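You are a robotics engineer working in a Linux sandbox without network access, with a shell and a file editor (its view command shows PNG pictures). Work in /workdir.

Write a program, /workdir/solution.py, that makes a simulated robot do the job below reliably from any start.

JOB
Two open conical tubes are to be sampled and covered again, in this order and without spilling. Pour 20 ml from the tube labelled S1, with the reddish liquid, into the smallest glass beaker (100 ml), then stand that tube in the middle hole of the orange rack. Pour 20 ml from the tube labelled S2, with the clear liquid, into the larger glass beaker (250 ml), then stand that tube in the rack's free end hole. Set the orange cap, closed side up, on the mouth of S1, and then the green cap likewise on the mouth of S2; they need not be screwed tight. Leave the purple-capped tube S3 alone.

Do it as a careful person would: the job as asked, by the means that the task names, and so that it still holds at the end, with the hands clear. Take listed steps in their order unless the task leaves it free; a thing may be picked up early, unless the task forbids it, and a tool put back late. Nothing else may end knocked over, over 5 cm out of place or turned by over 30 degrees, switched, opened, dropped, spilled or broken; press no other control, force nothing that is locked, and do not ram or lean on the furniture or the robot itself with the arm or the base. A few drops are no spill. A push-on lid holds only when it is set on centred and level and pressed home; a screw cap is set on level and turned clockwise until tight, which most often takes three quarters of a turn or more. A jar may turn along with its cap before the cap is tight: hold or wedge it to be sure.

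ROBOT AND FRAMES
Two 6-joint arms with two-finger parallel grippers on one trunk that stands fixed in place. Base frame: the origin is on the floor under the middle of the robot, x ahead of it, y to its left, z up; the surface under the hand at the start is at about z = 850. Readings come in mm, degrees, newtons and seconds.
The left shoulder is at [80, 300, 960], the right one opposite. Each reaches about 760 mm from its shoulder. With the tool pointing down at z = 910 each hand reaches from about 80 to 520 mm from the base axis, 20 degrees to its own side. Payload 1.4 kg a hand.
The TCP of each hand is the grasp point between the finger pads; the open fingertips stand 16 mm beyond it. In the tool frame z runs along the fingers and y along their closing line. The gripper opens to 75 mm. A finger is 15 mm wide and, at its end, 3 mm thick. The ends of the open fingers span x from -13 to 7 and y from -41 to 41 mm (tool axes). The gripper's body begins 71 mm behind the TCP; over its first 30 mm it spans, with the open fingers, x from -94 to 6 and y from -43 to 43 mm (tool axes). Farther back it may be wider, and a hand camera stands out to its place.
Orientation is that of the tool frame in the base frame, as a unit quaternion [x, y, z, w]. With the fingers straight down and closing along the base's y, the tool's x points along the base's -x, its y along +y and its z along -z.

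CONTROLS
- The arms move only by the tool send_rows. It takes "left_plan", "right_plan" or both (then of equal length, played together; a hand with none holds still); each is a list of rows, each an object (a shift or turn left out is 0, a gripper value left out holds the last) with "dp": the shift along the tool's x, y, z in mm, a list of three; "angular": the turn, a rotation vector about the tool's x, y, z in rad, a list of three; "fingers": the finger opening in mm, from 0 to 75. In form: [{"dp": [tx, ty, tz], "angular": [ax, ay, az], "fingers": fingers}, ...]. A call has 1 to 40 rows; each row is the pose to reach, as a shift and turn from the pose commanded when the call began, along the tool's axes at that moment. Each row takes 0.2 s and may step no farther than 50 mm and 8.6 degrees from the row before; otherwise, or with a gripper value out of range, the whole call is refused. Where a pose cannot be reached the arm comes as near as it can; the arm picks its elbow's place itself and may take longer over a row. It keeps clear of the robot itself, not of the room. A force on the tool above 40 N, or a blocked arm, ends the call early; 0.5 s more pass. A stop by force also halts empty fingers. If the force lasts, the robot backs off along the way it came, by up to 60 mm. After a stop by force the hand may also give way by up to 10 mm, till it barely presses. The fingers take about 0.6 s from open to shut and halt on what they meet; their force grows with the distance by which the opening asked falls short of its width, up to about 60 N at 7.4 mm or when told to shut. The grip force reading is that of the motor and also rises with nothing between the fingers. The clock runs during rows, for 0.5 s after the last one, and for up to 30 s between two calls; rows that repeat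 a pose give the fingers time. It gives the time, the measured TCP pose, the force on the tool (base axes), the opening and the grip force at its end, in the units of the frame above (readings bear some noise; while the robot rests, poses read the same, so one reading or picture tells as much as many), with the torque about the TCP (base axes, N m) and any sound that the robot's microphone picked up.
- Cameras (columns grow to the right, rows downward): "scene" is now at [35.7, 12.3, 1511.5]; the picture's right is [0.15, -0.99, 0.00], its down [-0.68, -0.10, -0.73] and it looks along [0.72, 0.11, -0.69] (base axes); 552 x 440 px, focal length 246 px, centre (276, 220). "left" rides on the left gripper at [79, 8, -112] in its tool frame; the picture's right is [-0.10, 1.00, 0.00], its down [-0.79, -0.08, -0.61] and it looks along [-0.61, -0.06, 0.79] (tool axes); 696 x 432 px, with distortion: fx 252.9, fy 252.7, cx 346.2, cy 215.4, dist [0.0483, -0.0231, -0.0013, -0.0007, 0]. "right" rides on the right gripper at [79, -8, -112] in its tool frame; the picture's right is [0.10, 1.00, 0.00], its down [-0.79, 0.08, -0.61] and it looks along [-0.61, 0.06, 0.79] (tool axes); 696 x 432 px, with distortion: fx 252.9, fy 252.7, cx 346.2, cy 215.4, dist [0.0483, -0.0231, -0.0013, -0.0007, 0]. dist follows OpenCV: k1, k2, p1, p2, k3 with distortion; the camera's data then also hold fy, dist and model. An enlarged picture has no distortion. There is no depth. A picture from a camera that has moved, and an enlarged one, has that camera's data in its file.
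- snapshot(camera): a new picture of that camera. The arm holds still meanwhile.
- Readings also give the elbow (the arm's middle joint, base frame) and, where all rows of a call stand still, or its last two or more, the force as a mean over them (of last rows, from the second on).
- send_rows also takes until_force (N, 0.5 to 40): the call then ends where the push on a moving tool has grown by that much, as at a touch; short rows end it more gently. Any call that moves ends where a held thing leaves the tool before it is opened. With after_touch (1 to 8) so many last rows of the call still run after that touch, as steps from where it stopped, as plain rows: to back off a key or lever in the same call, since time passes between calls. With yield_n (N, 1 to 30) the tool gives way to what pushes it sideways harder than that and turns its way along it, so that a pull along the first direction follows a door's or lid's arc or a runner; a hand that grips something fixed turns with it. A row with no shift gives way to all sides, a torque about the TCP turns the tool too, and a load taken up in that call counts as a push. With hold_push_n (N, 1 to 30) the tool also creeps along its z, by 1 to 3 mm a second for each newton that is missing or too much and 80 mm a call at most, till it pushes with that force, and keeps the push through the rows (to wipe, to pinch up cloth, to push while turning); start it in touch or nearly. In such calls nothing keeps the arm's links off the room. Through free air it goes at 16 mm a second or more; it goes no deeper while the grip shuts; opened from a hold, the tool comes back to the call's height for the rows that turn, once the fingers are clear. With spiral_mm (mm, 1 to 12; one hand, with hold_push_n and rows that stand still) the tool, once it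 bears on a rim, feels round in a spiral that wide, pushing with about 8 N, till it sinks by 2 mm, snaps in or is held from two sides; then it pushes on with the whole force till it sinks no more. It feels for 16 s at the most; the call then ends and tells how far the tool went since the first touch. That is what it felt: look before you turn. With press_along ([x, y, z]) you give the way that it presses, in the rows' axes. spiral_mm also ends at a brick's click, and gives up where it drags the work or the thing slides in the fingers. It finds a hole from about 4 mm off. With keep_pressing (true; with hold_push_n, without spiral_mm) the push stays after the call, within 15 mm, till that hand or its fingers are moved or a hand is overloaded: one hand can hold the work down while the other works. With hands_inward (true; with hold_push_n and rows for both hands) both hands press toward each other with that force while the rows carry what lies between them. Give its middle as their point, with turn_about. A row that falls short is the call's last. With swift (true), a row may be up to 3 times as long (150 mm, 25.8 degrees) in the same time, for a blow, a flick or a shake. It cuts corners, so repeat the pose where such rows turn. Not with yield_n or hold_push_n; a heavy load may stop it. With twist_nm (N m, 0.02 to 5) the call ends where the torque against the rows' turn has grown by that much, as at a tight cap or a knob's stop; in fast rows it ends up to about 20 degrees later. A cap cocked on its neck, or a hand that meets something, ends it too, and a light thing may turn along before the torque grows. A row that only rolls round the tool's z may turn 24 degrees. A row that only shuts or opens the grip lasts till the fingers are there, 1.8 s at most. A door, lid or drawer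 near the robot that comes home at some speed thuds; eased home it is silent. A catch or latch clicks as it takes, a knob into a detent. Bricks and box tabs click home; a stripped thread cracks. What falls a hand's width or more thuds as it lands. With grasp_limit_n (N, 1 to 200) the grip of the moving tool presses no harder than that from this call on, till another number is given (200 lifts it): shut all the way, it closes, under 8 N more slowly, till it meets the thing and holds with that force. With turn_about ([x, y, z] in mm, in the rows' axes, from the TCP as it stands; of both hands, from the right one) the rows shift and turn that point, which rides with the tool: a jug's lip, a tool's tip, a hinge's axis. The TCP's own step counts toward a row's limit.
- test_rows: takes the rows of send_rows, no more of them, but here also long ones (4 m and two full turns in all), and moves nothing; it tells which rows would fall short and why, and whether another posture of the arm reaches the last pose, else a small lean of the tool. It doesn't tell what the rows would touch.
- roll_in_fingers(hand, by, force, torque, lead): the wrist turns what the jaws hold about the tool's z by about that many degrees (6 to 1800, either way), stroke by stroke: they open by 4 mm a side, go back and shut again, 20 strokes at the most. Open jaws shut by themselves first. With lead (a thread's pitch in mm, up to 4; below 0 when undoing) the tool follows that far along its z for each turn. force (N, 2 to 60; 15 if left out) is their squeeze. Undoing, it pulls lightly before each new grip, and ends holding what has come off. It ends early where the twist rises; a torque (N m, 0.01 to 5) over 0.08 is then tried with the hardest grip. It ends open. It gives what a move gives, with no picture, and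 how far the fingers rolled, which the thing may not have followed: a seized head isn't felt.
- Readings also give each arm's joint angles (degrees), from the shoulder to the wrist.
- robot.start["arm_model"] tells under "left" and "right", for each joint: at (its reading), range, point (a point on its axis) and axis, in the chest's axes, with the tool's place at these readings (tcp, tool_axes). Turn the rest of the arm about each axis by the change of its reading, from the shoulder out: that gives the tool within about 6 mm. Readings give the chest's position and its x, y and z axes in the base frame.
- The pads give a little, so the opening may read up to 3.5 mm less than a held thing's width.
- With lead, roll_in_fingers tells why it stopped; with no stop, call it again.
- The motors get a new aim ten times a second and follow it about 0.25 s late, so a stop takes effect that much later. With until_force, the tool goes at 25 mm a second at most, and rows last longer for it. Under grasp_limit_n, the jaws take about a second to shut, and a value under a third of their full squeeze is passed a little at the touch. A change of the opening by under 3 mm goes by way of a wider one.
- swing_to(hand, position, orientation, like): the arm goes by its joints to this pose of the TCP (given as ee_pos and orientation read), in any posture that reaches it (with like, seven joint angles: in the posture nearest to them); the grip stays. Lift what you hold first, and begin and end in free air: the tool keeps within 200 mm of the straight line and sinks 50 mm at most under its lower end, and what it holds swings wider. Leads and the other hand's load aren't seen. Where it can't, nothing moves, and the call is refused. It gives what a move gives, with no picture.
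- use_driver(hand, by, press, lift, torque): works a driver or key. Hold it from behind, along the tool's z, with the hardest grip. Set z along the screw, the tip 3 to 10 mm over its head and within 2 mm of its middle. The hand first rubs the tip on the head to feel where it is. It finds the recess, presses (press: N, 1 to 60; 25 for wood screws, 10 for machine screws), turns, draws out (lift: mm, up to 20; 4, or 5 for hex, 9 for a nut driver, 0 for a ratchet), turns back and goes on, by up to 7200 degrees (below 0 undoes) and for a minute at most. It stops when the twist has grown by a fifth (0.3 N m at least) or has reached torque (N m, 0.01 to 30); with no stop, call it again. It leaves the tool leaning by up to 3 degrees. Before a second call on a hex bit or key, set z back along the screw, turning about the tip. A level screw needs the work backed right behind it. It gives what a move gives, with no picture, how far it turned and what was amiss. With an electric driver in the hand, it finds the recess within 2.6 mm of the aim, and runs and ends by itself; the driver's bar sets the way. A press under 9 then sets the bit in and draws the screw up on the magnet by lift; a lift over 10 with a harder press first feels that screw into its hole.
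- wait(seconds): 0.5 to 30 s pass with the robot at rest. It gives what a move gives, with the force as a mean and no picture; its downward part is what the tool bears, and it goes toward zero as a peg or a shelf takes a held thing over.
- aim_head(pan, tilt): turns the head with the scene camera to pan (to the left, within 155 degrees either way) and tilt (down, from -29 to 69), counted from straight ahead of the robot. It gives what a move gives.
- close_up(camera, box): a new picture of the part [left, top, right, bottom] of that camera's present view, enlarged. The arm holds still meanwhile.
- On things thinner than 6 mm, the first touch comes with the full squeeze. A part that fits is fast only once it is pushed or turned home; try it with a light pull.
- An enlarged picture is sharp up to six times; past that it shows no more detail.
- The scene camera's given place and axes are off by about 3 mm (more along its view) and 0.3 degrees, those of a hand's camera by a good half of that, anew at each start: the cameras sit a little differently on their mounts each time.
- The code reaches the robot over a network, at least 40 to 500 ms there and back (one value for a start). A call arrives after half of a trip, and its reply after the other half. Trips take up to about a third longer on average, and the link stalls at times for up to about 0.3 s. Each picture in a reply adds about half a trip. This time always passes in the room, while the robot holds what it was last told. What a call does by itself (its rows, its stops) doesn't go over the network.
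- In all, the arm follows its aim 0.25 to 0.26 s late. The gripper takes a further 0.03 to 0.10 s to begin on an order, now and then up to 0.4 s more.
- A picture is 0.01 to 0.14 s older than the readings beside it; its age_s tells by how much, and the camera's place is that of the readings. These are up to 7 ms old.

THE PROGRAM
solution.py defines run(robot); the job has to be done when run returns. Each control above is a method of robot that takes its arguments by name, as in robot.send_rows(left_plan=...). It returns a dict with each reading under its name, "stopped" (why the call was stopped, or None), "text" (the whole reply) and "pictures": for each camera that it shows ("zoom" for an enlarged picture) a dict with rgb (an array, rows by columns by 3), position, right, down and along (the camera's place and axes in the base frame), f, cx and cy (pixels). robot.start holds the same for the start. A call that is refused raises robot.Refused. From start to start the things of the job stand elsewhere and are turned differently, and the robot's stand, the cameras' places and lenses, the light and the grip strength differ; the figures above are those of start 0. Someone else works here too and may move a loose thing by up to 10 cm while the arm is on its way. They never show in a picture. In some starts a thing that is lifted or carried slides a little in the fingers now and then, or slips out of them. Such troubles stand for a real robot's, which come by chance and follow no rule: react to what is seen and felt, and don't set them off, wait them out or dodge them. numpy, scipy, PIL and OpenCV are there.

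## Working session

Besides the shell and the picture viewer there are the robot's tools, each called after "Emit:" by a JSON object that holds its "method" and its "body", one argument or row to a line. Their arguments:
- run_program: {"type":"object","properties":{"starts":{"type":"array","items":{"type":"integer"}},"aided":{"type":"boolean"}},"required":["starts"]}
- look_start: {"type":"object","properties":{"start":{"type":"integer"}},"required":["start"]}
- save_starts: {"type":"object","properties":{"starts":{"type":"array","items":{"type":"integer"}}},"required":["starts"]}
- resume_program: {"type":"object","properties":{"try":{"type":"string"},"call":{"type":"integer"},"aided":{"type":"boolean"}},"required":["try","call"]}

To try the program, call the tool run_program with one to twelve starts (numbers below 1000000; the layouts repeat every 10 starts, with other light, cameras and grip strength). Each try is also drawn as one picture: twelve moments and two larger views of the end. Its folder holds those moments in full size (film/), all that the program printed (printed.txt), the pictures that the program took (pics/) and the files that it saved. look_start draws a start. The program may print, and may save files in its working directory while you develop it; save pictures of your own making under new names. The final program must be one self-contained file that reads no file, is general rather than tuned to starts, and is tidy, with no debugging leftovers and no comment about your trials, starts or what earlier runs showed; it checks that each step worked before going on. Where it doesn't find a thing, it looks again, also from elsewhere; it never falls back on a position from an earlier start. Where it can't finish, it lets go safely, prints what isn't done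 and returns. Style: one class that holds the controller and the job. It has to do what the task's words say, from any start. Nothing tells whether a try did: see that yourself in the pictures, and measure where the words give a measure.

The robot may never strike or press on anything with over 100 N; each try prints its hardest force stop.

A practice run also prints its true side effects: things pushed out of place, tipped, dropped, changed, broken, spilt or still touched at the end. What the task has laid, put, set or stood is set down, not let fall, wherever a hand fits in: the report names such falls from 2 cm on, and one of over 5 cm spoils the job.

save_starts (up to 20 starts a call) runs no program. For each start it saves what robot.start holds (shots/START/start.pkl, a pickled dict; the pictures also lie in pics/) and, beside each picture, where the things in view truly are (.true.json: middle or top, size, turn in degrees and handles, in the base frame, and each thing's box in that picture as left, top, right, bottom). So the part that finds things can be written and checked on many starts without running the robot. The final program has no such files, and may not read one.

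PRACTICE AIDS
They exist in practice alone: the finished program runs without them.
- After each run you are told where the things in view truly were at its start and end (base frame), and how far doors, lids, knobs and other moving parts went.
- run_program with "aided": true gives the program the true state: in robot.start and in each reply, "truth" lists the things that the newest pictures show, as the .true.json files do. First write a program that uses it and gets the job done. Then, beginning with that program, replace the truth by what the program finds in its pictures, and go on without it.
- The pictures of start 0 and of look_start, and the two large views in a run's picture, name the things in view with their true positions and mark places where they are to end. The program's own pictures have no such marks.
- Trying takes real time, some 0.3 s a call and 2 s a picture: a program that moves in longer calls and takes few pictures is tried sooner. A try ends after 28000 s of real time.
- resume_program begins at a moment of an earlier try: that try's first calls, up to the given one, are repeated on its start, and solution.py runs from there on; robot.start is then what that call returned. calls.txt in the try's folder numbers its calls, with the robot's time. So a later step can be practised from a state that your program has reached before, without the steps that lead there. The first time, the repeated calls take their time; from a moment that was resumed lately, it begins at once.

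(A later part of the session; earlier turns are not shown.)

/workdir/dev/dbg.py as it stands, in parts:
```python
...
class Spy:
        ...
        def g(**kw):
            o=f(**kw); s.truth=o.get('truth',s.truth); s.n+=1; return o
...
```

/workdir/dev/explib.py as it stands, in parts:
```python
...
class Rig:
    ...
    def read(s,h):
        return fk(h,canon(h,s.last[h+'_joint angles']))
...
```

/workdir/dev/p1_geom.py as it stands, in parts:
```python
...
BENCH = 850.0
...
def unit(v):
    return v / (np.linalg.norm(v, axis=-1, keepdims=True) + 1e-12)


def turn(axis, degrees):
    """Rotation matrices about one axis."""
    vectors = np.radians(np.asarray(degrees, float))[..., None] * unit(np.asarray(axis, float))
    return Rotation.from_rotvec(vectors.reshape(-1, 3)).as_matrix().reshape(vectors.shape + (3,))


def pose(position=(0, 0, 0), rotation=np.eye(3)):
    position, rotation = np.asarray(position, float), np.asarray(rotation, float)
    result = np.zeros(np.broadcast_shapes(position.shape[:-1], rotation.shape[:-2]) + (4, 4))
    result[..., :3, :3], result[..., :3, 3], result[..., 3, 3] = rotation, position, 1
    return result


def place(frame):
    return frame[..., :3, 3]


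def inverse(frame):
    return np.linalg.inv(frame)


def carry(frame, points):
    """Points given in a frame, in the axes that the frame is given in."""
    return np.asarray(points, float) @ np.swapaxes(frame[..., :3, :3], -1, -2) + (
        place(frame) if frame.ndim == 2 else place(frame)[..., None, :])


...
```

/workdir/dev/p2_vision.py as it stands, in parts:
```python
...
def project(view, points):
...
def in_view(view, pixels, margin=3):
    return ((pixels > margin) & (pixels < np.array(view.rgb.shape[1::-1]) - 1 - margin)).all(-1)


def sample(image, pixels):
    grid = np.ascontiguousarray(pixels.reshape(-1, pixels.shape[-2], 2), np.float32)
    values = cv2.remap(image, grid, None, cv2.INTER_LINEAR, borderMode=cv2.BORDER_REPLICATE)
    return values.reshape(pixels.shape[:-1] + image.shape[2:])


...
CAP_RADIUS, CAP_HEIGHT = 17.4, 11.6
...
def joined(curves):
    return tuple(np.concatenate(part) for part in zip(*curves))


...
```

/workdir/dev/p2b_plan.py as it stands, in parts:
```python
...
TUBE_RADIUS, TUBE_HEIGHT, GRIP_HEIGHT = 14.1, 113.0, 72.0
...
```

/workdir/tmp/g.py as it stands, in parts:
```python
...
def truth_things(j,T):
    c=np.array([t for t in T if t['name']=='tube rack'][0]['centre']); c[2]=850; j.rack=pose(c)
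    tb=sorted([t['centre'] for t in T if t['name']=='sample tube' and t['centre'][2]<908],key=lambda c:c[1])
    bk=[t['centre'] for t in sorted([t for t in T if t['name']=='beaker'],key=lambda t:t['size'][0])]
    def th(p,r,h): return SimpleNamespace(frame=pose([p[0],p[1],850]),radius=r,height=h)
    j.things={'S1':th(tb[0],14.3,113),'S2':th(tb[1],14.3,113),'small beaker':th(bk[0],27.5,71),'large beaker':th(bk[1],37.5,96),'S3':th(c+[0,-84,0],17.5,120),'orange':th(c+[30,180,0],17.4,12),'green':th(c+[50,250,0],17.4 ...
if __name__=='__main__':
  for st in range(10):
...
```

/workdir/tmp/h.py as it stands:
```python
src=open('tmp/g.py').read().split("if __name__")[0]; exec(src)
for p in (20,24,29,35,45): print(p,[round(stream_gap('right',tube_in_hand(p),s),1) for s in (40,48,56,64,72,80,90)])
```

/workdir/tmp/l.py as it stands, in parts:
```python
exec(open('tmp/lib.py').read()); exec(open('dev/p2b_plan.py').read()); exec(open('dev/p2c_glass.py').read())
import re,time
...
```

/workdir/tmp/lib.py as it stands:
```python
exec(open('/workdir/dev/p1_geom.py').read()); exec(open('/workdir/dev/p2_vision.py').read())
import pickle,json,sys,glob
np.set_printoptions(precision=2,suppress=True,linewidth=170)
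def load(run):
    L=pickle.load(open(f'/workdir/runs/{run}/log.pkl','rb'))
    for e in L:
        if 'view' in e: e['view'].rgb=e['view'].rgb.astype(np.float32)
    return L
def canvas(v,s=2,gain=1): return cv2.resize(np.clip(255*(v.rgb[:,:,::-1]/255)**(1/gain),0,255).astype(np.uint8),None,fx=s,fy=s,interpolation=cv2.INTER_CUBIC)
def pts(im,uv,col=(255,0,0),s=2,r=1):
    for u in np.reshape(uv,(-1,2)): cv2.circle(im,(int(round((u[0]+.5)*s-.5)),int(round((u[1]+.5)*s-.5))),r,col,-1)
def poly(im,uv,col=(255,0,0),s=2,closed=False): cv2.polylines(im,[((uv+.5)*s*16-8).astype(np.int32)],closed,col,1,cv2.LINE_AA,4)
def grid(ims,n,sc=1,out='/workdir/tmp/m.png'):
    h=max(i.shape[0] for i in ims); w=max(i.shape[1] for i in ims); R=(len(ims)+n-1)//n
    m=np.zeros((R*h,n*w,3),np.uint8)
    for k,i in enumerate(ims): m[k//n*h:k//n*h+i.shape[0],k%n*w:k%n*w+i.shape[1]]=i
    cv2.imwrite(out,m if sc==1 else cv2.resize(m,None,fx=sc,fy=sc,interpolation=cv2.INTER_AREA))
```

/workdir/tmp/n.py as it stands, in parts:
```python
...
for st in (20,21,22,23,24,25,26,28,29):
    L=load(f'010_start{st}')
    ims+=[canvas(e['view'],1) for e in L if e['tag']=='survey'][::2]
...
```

View /workdir/tmp/m.png

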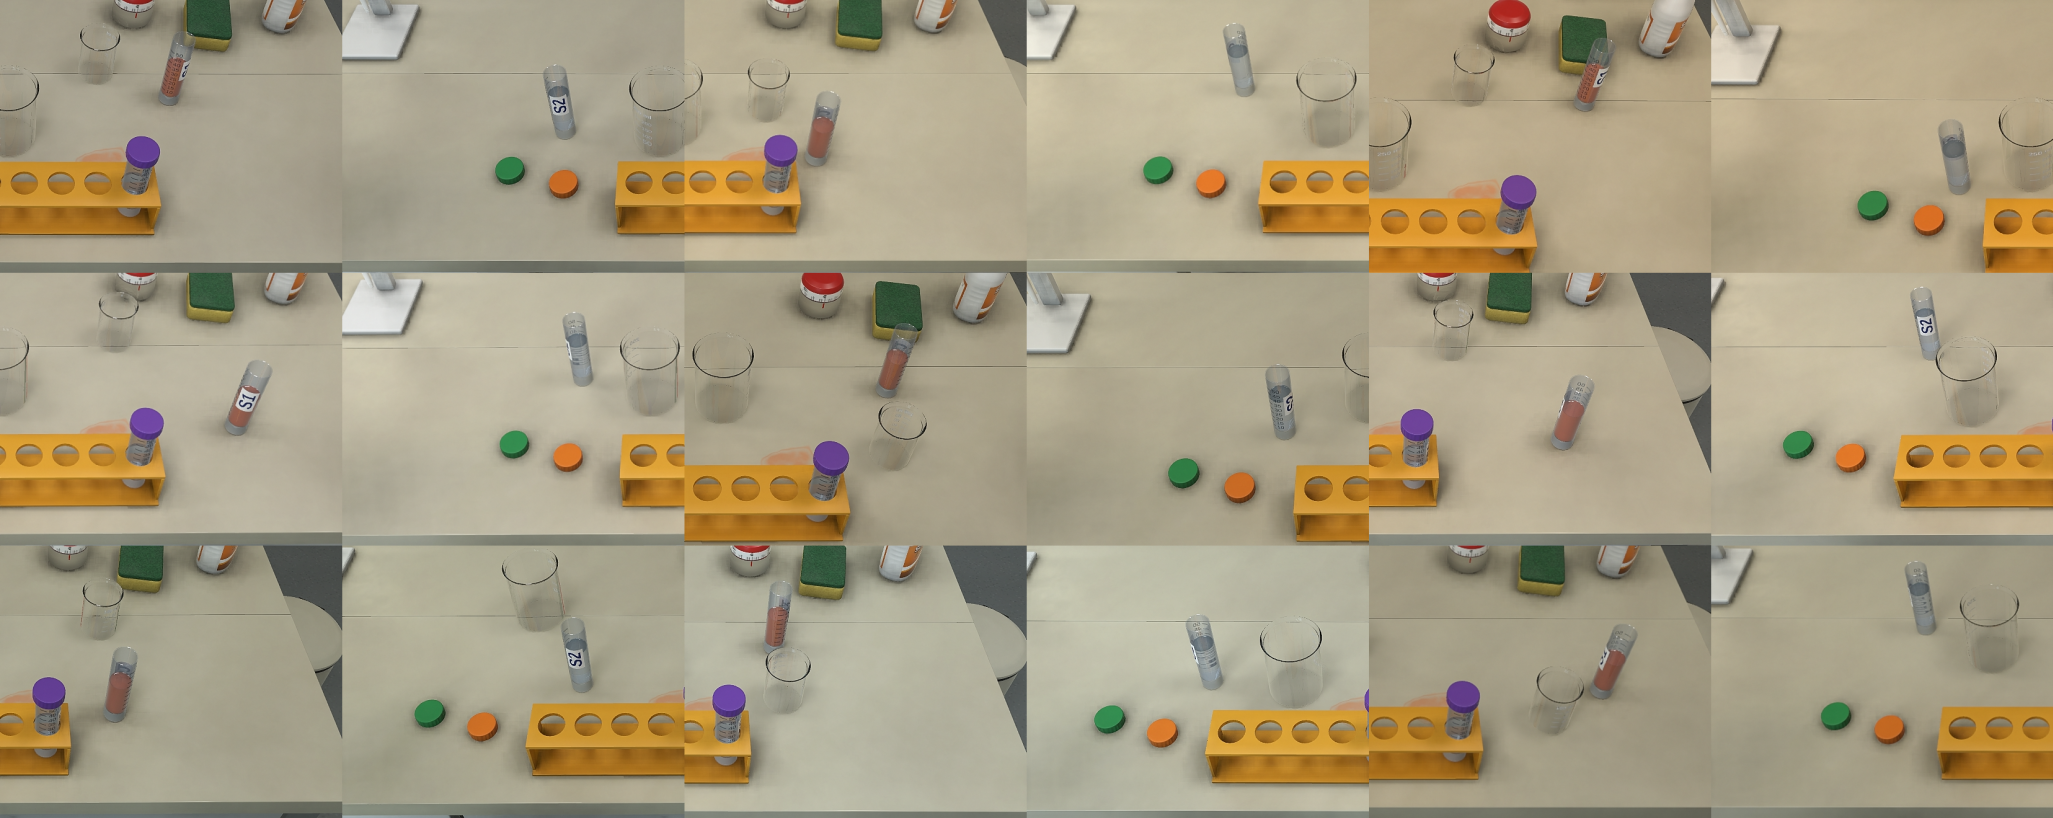

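```bash
cd /workdir && cat > dev/p2c_glass.py <<'EOF'


# ---------------------------------------------------------------- finding round things

def arc(eye, radius, height, first, last, count, up):
    """Points, tangents and outward directions on a ring, between two angles counted from the eye's side."""
    angles = np.arctan2(eye[1], eye[0]) + np.radians(np.linspace(first, last, count))
    out = np.column_stack([np.cos(angles), np.sin(angles), np.zeros(count)])
    return radius * out + height * Z, np.cross(Z, out), np.tile(up * Z, (count, 1))


def sides(eye, radius, low, high, count):
    """The same for the two lines along which a cylinder turns away from the eye."""
    spread = np.degrees(np.arccos(min(1, radius / np.hypot(eye[0], eye[1]))))
    feet = np.repeat(arc(eye, radius, 0, -spread, spread, 2, 0)[0], count, 0)
    return feet + np.tile(np.linspace(low, high, count), 2)[:, None] * Z, np.tile(Z, (2 * count, 1)), unit(feet)


def cylinder(eye, radius, low, high, count):
    """The outline of a cylinder, with about count points on each of its four parts."""
    far, near = (100, 260), (-80, 80)
    return joined([arc(eye, radius, high, *(far if eye[2] > high else near), count, 1),
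                   arc(eye, radius, low, *(near if eye[2] > low else far), count, -1),
                   sides(eye, radius, low + 1, high - 1, int(np.clip(count * (high - low) / (3 * radius), 4, count)))])


def plastic_contrast(inside, _on, outside):
    return ((inside - outside) @ np.array([[-1, 0], [0, -1.6], [1, 1]], np.float32)).max(-1) / 0.08


def glass_contrast(inside, on, outside):
    return (np.minimum(inside, outside) - on).mean(-1) / 0.04


def tube_shape(red):
    def body(colours):
        redness = colours[..., 0] - colours[..., 1]
        return (redness > 0.3) if red else (redness < 0.1) & (colours[..., 2] - colours[..., 0] > 0.05)
    return SimpleNamespace(radius=TUBE_RADIUS, height=TUBE_HEIGHT, contrast=plastic_contrast, body=body, heights=(20, 34),
                           edges=lambda eye: cylinder(eye, TUBE_RADIUS, 0, TUBE_HEIGHT, 18))


def cap_shape(tint):
    tint = np.array(tint, np.float32)
    return SimpleNamespace(radius=CAP_RADIUS, height=CAP_HEIGHT, heights=(6, 11), body=lambda colours: colours @ tint > 0.45,
                           contrast=lambda inside, _on, outside: (inside - outside) @ tint / 0.5,
                           edges=lambda eye: cylinder(eye, CAP_RADIUS, 0, CAP_HEIGHT, 22))


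def beaker_shape(radius, height):
    return SimpleNamespace(radius=radius, height=height, contrast=glass_contrast, body=None,
                           edges=lambda eye: arc(eye, radius, height, -115, 115, 50, 1))


SHAPES = {"S1": tube_shape(True), "S2": tube_shape(False),
          "small beaker": beaker_shape(27.0, 70.5), "large beaker": beaker_shape(37.0, 95.5),
          "orange cap": cap_shape((1.2, -0.6, -0.6)), "green cap": cap_shape((-1, 1, 0)), "purple cap": cap_shape((0, -1, 1))}


def blurred(view, blur):
    """The logarithm of a picture's colours relative to the bench's, blurred."""
    if blur not in view.blurs:
        view.blurs[blur] = np.log((cv2.GaussianBlur(view.rgb, (0, 0), blur) + 10) / (view.bench + 10))
    return view.blurs[blur]


def match(view, shape, frames, mm):
    """For each pose of a shape, how well the picture bears it out to within some mm, up to 1."""
    eye = carry(inverse(frames[len(frames) // 2]), place(view.frame))
    blur = round(float(np.clip(mm * view.focal[0] / np.linalg.norm(eye), 0.9, 6)), 1)
    points, tangents, outward = shape.edges(eye)
    pixels, ahead, beyond = (project(view, carry(frames, points + 0.1 * way)) for way in (0, tangents, outward))
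    normals = unit(ahead - pixels)[..., ::-1] * [1, -1]
    normals *= np.sign((normals * (beyond - pixels)).sum(-1, keepdims=True)) * 1.5 * blur
    evidence = np.tanh(shape.contrast(*(sample(blurred(view, blur), pixels + k * normals) for k in (-1, 0, 1))))
    score = (evidence * in_view(view, pixels)).mean(-1)
    if shape.body is None:
        return score
    body = np.vstack([arc(eye, 0.9 * shape.radius, z, -40, 40, 5, 0)[0] for z in shape.heights])
    return score * (0.4 + 0.6 * shape.body(sample(blurred(view, blur), project(view, carry(frames, body)))).mean(-1))


def home_in(views, shape, frame, ways, reach):
    """Searches round a pose along some ways (steps of about 1 mm), coarsely first. Gives the best pose and its match."""
    step = max(reach / {2: 12, 3: 5}.get(len(ways), 2), 0.4)
    while True:
        offsets = np.arange(-round(reach / step), round(reach / step) + 1) * step
        steps = np.stack(np.meshgrid(*[offsets] * len(ways)), -1).reshape(-1, len(ways)) @ np.array(ways, float)
        frames = frame @ pose(steps[:, :3], Rotation.from_rotvec(np.radians(steps[:, 3:])).as_matrix())
        scores = np.mean([match(view, shape, frames, step / 2) for view in views], 0)
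        frame = frames[scores.argmax()]
        if step < 0.1:
            return frame, scores.max()
        reach, step = step * (1.5 if len(ways) < 4 else 1), step / 2


SLIDE = np.eye(6)[:2]


def search(view, shape, low, high, taken):
    """The best place for a shape standing on the bench between two corners, where taken says that it is free."""
    spots = np.mgrid[low[0]:high[0]:4, low[1]:high[1]:4, BENCH:BENCH + 1].reshape(3, -1).T
    spots = spots[in_view(view, project(view, spots + 0.7 * shape.height * Z), 10) & ~taken(spots)]
    if not len(spots):
        return pose(), 0.0
    away = place(view.frame) - spots
    frames = pose(spots, turn(Z, np.degrees(np.arctan2(away[:, 1], away[:, 0]))))
    scores = np.concatenate([match(view, shape, part, 2) for part in np.array_split(frames, 1 + len(frames) // 4000)])
    return max((home_in([view], shape, pose(spots[i]), SLIDE, 4) for i in np.argsort(scores)[-5:]), key=lambda found: found[1])
EOF
cat > tmp/o.py <<'EOF'
exec(open('tmp/g.py').read().split("if __name__")[0]); exec(open('dev/p2c_glass.py').read())
for st in (20,21,22,23,24,25,26,28,29):
    L=load(f'010_start{st}'); j=SimpleNamespace(); truth_things(j,L[0]['truth']); t=time.time()
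    for e in L: e['view'].blurs={}
    V=[e['view'] for e in L if e['tag']=='survey']; s=f'{st}'
    for n,sh in SHAPES.items():
        if n=='purple cap': continue
        tr=place(j.things[n.replace(' cap','')].frame)
        rk=lambda p:(np.abs((p-place(j.rack))[:,:2])<[36+sh.radius,110+sh.radius]).all(1)
        F,sc=max((search(v,sh,(330,-400),(780,400),rk) for v in V),key=lambda f:f[1])
        F2,sc2=max((search(v,sh,(330,-400),(780,400),lambda p:rk(p)|(np.linalg.norm(p-tr,axis=1)<25)) for v in V),key=lambda f:f[1])
        s+=f' | {n[:5]} {sc:.2f}/{sc2:.2f} {(place(F)-tr)[:2].round(1)}'
    print(s,round(time.time()-t))
EOF
python tmp/o.py
```

```text
20 | S1 0.86/0.57 [ 1.5 -0.7] | S2 0.92/0.56 [-0.4  0. ] | small 0.46/0.33 [-0.9  0.6] | large 0.53/0.13 [-0.2  0.5] | orang 0.88/0.28 [0.2 0.2] | green 0.75/0.22 [0.4 0.4] 6
21 | S1 0.73/0.50 [ 1.9 -2.6] | S2 0.90/0.53 [-0.2 -2.5] | small 0.49/0.31 [ 0.8 -1.2] | large 0.40/0.07 [ 1.1 -2.3] | orang 0.85/0.24 [ 1.6 -2. ] | green 0.68/0.24 [ 1.4 -2.2] 5
22 | S1 0.87/0.47 [-2.8  0.8] | S2 0.91/0.45 [-0.8 -1.1] | small 0.35/0.34 [-3.  -0.8] | large 0.64/0.07 [-1.1 -1.5] | orang 0.86/0.44 [ 0.1 -0.9] | green 0.69/0.12 [ 0.3 -1.1] 5
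23 | S1 0.87/0.36 [ 1.7 -5.1] | S2 0.91/0.57 [-1.1 -4.4] | small 0.44/0.03 [ 0.9 -3.8] | large 0.53/0.08 [ 0.2 -3.6] | orang 0.86/0.28 [-0.1 -4.6] | green 0.69/0.22 [-0.6 -4.6] 5
24 | S1 0.80/0.70 [8.5 2.7] | S2 0.91/0.65 [7.5 4.2] | small 0.66/0.39 [7.9 2.3] | large 0.72/0.04 [8.2 3.9] | orang 0.88/0.32 [7.4 4.2] | green 0.75/0.22 [7.3 4.6] 5
25 | S1 0.84/0.47 [0.7 2.4] | S2 0.84/0.61 [0.1 3. ] | small 0.47/0.08 [-0.3  2.2] | large 0.59/0.08 [-0.4  2.6] | orang 0.88/0.25 [-0.2  2. ] | green 0.74/0.25 [-0.4  2.1] 5
26 | S1 0.79/0.47 [5.2 0. ] | S2 0.90/0.66 [4.3 1. ] | small 0.50/0.30 [5.4 0.5] | large 0.59/0.07 [4.4 2. ] | orang 0.89/0.25 [3.8 1.2] | green 0.75/0.26 [3.6 1.6] 6
28 | S1 0.68/0.54 [-4.3  4.4] | S2 0.90/0.52 [-3.7  4.8] | small 0.56/0.35 [-4.4  5.2] | large 0.51/0.11 [-3.7  4.6] | orang 0.89/0.25 [-3.2  5.2] | green 0.76/0.26 [-3.1  5.3] 6
29 | S1 0.88/0.40 [1.2 1.9] | S2 0.91/0.64 [1.  3.4] | small 0.55/0.38 [0.5 1.6] | large 0.57/0.05 [1. 3.] | orang 0.86/0.25 [0.9 3.7] | green 0.70/0.23 [0.9 4.1] 5
```

```bash
cd /workdir && cat > tmp/p.py <<'EOF'
exec(open('tmp/g.py').read().split("if __name__")[0]); exec(open('dev/p2c_glass.py').read())
D=[]
for st in (20,21,22,23,24,25,26,28,29):
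    L=load(f'010_start{st}'); j=SimpleNamespace(); truth_things(j,L[0]['truth'])
    for e in L: e['view'].blurs={}
    D.append((j,{e['tag'][4:]:e['view'] for e in L}))
for n,r0,h in (('small beaker',27,70.5),('large beaker',37,95.5)):
    for dr in (-1.5,-1,-.5,0,.5,1,1.5):
        print(n,r0+dr,np.array([home_in([V[n]],beaker_shape(r0+dr,h),j.things[n].frame,SLIDE,12)[1] for j,V in D]))
ims=[]
for n in ('S1','S2'):
  for j,V in D:
    v=V[n]; F,sc=home_in([v],SHAPES[n],j.things[n].frame,SLIDE,12); eye=carry(inverse(F),place(v.frame))
    zs=np.arange(50,100,.25); im=blurred(v,.9); r=[]
    for z in zs:
        P,Tn,O=arc(eye,13.2,z,125,235,20,1); a,b=(sample(im,project(v,carry(F,P+k*Z))[None])[0] for k in (-1.2,1.2))
        r.append(np.tanh((b-a)[:,1]/.25).mean())
    r=np.array(r); k=r.argmax(); r2=r[np.abs(zs-zs[k])>3].max(); print(n,round(sc,2),zs[k],r[k].round(2),r2.round(2))
    c=project(v,carry(F,[0,0,56])); a=canvas(v,3); pts(a,project(v,carry(F,arc(eye,13.2,zs[k],125,235,10,1)[0])),(0,255,0),3); pts(a,project(v,carry(F,SHAPES[n].edges(eye)[0])),(255,0,0),3)
    ims.append(cv2.getRectSubPix(a,(220,540),(float(c[0]*3),float(c[1]*3))))
grid(ims,9)
EOF
python tmp/p.py
```

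```text
small beaker 25.5 [ 0.38  0.52  0.47  0.36  0.31  0.37  0.37 -0.06  0.22]
small beaker 26 [ 0.56  0.67  0.6   0.54  0.56  0.53  0.54  0.63 -0.07]
small beaker 26.5 [0.7  0.73 0.5  0.58 0.72 0.61 0.66 0.67 0.66]
small beaker 27 [0.32 0.34 0.22 0.3  0.52 0.36 0.39 0.38 0.35]
small beaker 27.5 [ 0.15  0.2   0.05 -0.    0.16  0.14  0.25 -0.06 -0.06]
small beaker 28 [ 0.17  0.29  0.24  0.09  0.3   0.14  0.07  0.21 -0.06]
small beaker 28.5 [0.27 0.27 0.28 0.19 0.21 0.31 0.17 0.22 0.2 ]
large beaker 35.5 [0.37 0.51 0.54 0.44 0.34 0.38 0.31 0.33 0.23]
large beaker 36 [0.64 0.68 0.72 0.65 0.6  0.64 0.55 0.59 0.58]
large beaker 36.5 [ 0.78  0.68  0.65  0.68  0.72  0.68  0.67 -0.04  0.68]
large beaker 37 [0.41 0.3  0.23 0.38 0.59 0.42 0.5  0.39 0.45]
large beaker 37.5 [ 0.14  0.12  0.28  0.21  0.23  0.14  0.18 -0.03 -0.05]
large beaker 38 [-0.03  0.26  0.29  0.28  0.27  0.17  0.2   0.25  0.18]
large beaker 38.5 [0.21 0.21 0.24 0.3  0.28 0.23 0.33 0.28 0.15]
S1 0.84 64.0 0.47 0.17
S1 0.72 64.5 0.54 0.4
S1 0.86 54.5 0.2 0.2
S1 0.84 68.0 0.6 0.35
S1 0.81 76.75 0.39 0.26
S1 0.84 66.75 0.63 0.34
S1 0.78 87.0 0.46 0.4
S1 0.66 65.75 0.6 0.23
S1 0.85 67.25 0.54 0.3
S2 0.9 76.25 0.74 0.33
S2 0.89 75.75 0.48 0.26
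S2 0.89 86.75 0.4 0.34
S2 0.89 76.25 0.69 0.23
S2 0.88 75.75 0.68 0.11
S2 0.83 75.25 0.73 0.38
S2 0.89 75.75 0.66 0.16
S2 0.88 76.25 0.66 0.29
S2 0.88 76.0 0.62 0.22
```

View /workdir/tmp/m.png

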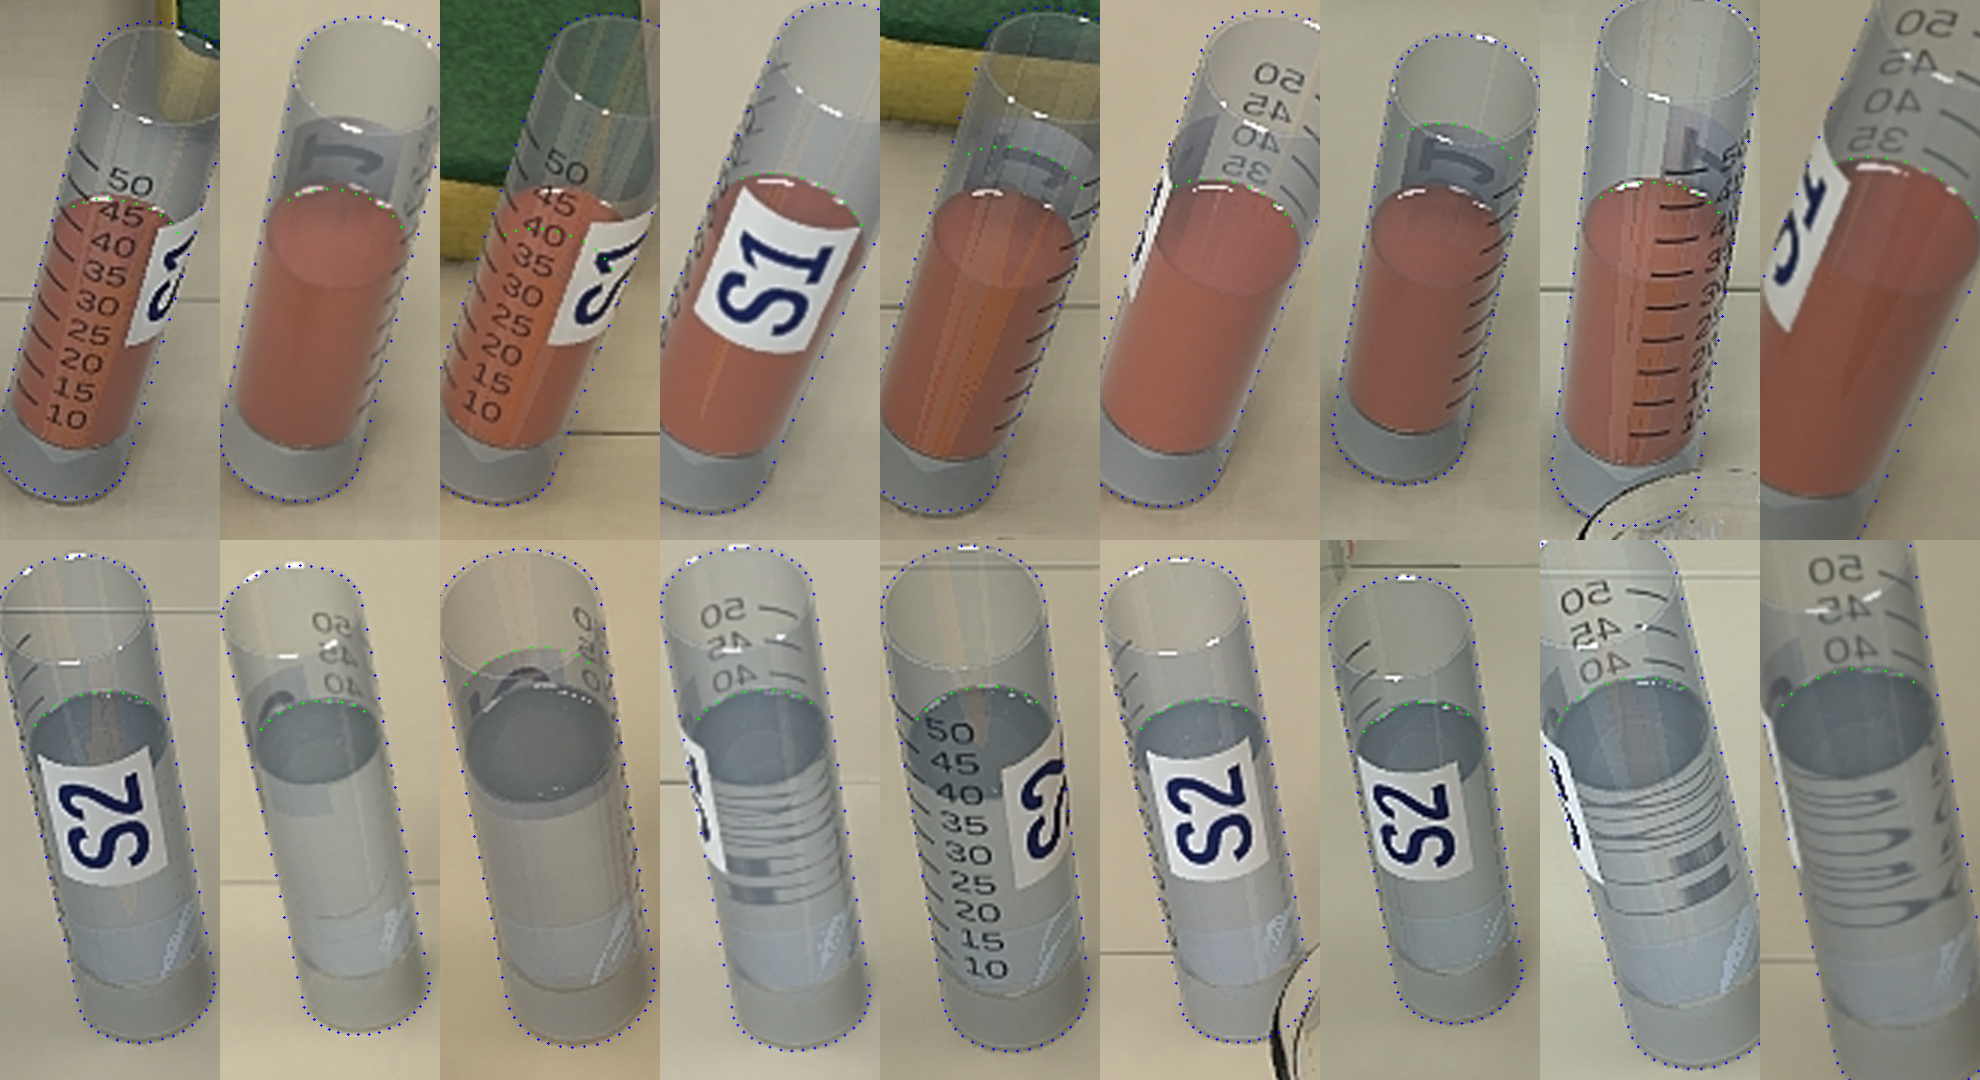

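```bash
cd /workdir
python - <<'EOF'
import pickle
s=pickle.load(open('/workdir/shots/3/start.pkl','rb'))
for k in s:
    if k not in('pictures','arm_model','text'): print(k,s[k])
print({k:v for k,v in s['pictures']['left'].items() if k!='rgb'})
EOF
cat > tmp/q.py <<'EOF'
exec(open('tmp/lib.py').read())
L=load('009_start7')
print([e['q']['right'] for e in L[15:20]])
EOF
python tmp/q.py
```

```text
stopped None
time 0.0
left_ee_pos [396.9, 299.7, 886.1]
left_orientation [0.003, 1.0, 0.003, 0.001]
left_wrist_force [-0.4, 0.2, -0.8]
left_wrist_torque [0.03, -0.01, 0.0]
left_grip_width 75.0
left_grasp_force 0.1
left_joint angles [0.2, 26.6, 0.0, 93.2, 60.1, 90.3, -0.2]
left_elbow [197.7, 299.3, 1197.1]
right_ee_pos [306.5, -300.6, 884.7]
right_orientation [-0.004, 1.0, -0.004, 0.003]
right_wrist_force [-0.5, -0.2, -0.1]
right_wrist_torque [-0.05, -0.03, 0.02]
right_grip_width 75.2
right_grasp_force 0.1
right_joint angles [0.2, 7.9, 0.0, 118.3, 53.5, 90.4, -0.3]
right_elbow [116.1, -298.9, 1222.6]
chest position [-0.1, -0.0, 959.8]
chest axes [[1.0, 0.0, 0.0], [0.0, 1.0, 0.0], [0.0, 0.0, 1.0]]
head pan, tilt [-11.3, 39.0]
{'position': array([317.5, 307.8, 997.9]), 'right': array([0.1048, 0.9945, 0.0042]), 'down': array([ 0.7857, -0.0853,  0.6128]), 'along': array([ 0.6098, -0.0608, -0.7903]), 'f': 252.9, 'cx': 346.2, 'cy': 215.4, 'fy': 252.7, 'dist': array([ 0.0483, -0.0231, -0.0013, -0.0007,  0.    ]), 'model': 'radial', 'age_s': 0.041}
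[array([ 35.3, -11.8, 105.6,  44.9,  99.2,  17. ]), array([  8.5,   9.4, 116. ,  -5. ,  86.3,   4.2]), array([  8.5,   9.4, 116. ,  -5. ,  86.3,   4.2]), array([  8.7,  15. , 123.2, -17.7,  86.1,   4.2]), array([  8.7,  15. , 123.2, -17.7,  86.1,   4.2])]
```

```bash
cd /workdir; cat build.sh; wc -l dev/*.py; cat dev/p1_geom.py
```

```text
#!/bin/bash
cd /workdir/dev; cat "$@" > ../solution.py
   19 dev/dbg.py
   15 dev/e1.py
   10 dev/e2.py
   39 dev/e3.py
   57 dev/e4.py
   97 dev/e5.py
   95 dev/e6.py
   35 dev/explib.py
   38 dev/kin.py
  135 dev/p1_geom.py
  212 dev/p2_vision.py
   80 dev/p2b_plan.py
  109 dev/p2c_glass.py
  153 dev/p3_arm.py
   48 dev/p4_plan.py
  135 dev/vis0.py
 1277 total
from types import SimpleNamespace

import cv2
import numpy as np
from scipy.ndimage import gaussian_filter1d, map_coordinates
from scipy.spatial.transform import Rotation

X, Y, Z = np.eye(3)
BENCH = 850.0
SIDE = {"left": 1, "right": -1}

# The arm. Joint angles are in degrees and counted for both arms as for the right one.
JOINT_MIN = np.array([-140, -88, 2, -88, 2, -118.0])
JOINT_MAX = np.array([140, 118, 175, 88, 178, 118.0])
UPPER_ARM, FOREARM, WRIST = 264.0, np.array([245.0, 0, 60]), 74.0
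TCP_FROM_WRIST = np.array([44.0, 0, 166.3])
TOOL_AHEAD = np.array([[0, 0, 1], [0, 1, 0], [-1, 0, 0.0]])
FRICTION = np.array([0.25, 0.6, 0.55, 0.35, 0.3, 0.3])
BACKLASH = np.array([0.42, 0.06, 0.02, 0.02, 0.25, 0.06])


# ---------------------------------------------------------------- poses (4 x 4 matrices)

def unit(v):
    return v / (np.linalg.norm(v, axis=-1, keepdims=True) + 1e-12)


def turn(axis, degrees):
    """Rotation matrices about one axis."""
    vectors = np.radians(np.asarray(degrees, float))[..., None] * unit(np.asarray(axis, float))
    return Rotation.from_rotvec(vectors.reshape(-1, 3)).as_matrix().reshape(vectors.shape + (3,))


def pose(position=(0, 0, 0), rotation=np.eye(3)):
    position, rotation = np.asarray(position, float), np.asarray(rotation, float)
    result = np.zeros(np.broadcast_shapes(position.shape[:-1], rotation.shape[:-2]) + (4, 4))
    result[..., :3, :3], result[..., :3, 3], result[..., 3, 3] = rotation, position, 1
    return result


def place(frame):
    return frame[..., :3, 3]


def inverse(frame):
    return np.linalg.inv(frame)


def carry(frame, points):
    """Points given in a frame, in the axes that the frame is given in."""
    return np.asarray(points, float) @ np.swapaxes(frame[..., :3, :3], -1, -2) + (
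        place(frame) if frame.ndim == 2 else place(frame)[..., None, :])


def shifted(frame, shift):
    return pose(shift) @ frame


def from_step(step):
    """The pose for a shift in mm and a rotation vector in degrees."""
    return pose(step[:3], Rotation.from_rotvec(np.radians(step[3:])).as_matrix())


def to_step(frame):
    return np.r_[place(frame), np.degrees(Rotation.from_matrix(frame[:3, :3]).as_rotvec())]


def heading(yaw, pitch, roll=0.0):
    """Tool orientation with the fingers turned left by yaw and down by pitch."""
    return turn(Z, yaw) @ turn(Y, pitch) @ turn(X, roll) @ TOOL_AHEAD


def between(start, end, mm, degrees):
    """Poses on the straight way from start to end, eased at both ends, in steps no longer than given."""
    shift = place(end) - place(start)
    spin = to_step(inverse(start) @ end)[3:]
    steps = max(np.linalg.norm(shift) / mm, np.linalg.norm(spin) / degrees)
    count = int(np.ceil(steps)) + (2 if steps > 1.5 else 0)
    speed = np.minimum(1, np.minimum(np.arange(count) + 0.5, np.arange(count)[::-1] + 0.5) / 2) if count else np.ones(1)
    share = (np.cumsum(speed) / speed.sum())[:, None]
    return pose(place(start) + share * shift,
                start[:3, :3] @ Rotation.from_rotvec(np.radians(share * spin)).as_matrix())


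# ---------------------------------------------------------------- kinematics

def arm_base(hand):
    return np.array([60.0, 300.0 * SIDE[hand], 960.0])


def tool_pose(hand, q):
    q = np.asarray(q, float)
    axes = turn(Z, q[..., 0])
    point = arm_base(hand) + 20 * axes[..., 0]
    axes = axes @ turn(Y, q[..., 1])
    point = point + UPPER_ARM * axes[..., 2]
    axes = axes @ turn(Y, q[..., 2] - 90)
    point = point + axes @ FOREARM
    axes = axes @ turn(Y, q[..., 3])
    point = point + WRIST * axes[..., 0]
    axes = axes @ turn(Z, 90 - q[..., 4]) @ turn(X, q[..., 5]) @ TOOL_AHEAD
    return pose(point + axes @ TCP_FROM_WRIST, axes)


def joint_angles(hand, tool):
    """The elbow-up joint angles for tool poses; not a number where they are too far away."""
    wrist = place(tool) - tool[..., :3, :3] @ TCP_FROM_WRIST - arm_base(hand)
    pan = np.arctan2(wrist[..., 1], wrist[..., 0])
    axes = turn(Z, -np.degrees(pan)) @ tool[..., :3, :3] @ TOOL_AHEAD.T
    yaw = np.arcsin(np.clip(axes[..., 1, 0], -1, 1))
    pitch = np.arctan2(-axes[..., 2, 0], axes[..., 0, 0])
    roll = np.arctan2(-axes[..., 1, 2], axes[..., 1, 1])
    out = np.hypot(wrist[..., 0], wrist[..., 1]) - 20 - WRIST * np.cos(pitch)
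    up = wrist[..., 2] + WRIST * np.sin(pitch)
    forearm = np.linalg.norm(FOREARM)
    cosine = (out ** 2 + up ** 2 - UPPER_ARM ** 2 - forearm ** 2) / (2 * UPPER_ARM * forearm)
    bend = np.arccos(np.where(np.abs(cosine) < 1, cosine, np.nan))
    shoulder = np.arctan2(out, up) - np.arctan2(forearm * np.sin(bend), UPPER_ARM + forearm * np.cos(bend))
    elbow = bend + np.arctan2(FOREARM[2], FOREARM[0])
    return np.degrees(np.stack([pan, shoulder, elbow, pitch - shoulder - elbow + np.pi / 2, np.pi / 2 - yaw, roll], -1))


def joint_room(q):
    """Degrees left to the nearest joint limit or to the stretched elbow."""
    room = np.minimum(q - JOINT_MIN, JOINT_MAX - q).min(-1)
    return np.nan_to_num(np.minimum(room, (q[..., 2] - 26) / 2), nan=-90)


def sag(q):
    """How far the joints give under the arm's weight, beyond what their motors read."""
    upper, fore, wrist = np.radians([q[..., 1], q[..., 1] + q[..., 2] - 90, q[..., 1] + q[..., 2] + q[..., 3] - 90])
    give = np.zeros(q.shape)
    give[..., 1] = 0.43 * np.sin(upper) + 0.24 * np.cos(fore)
    give[..., 3] = 0.55 * np.cos(wrist)
    return give
```

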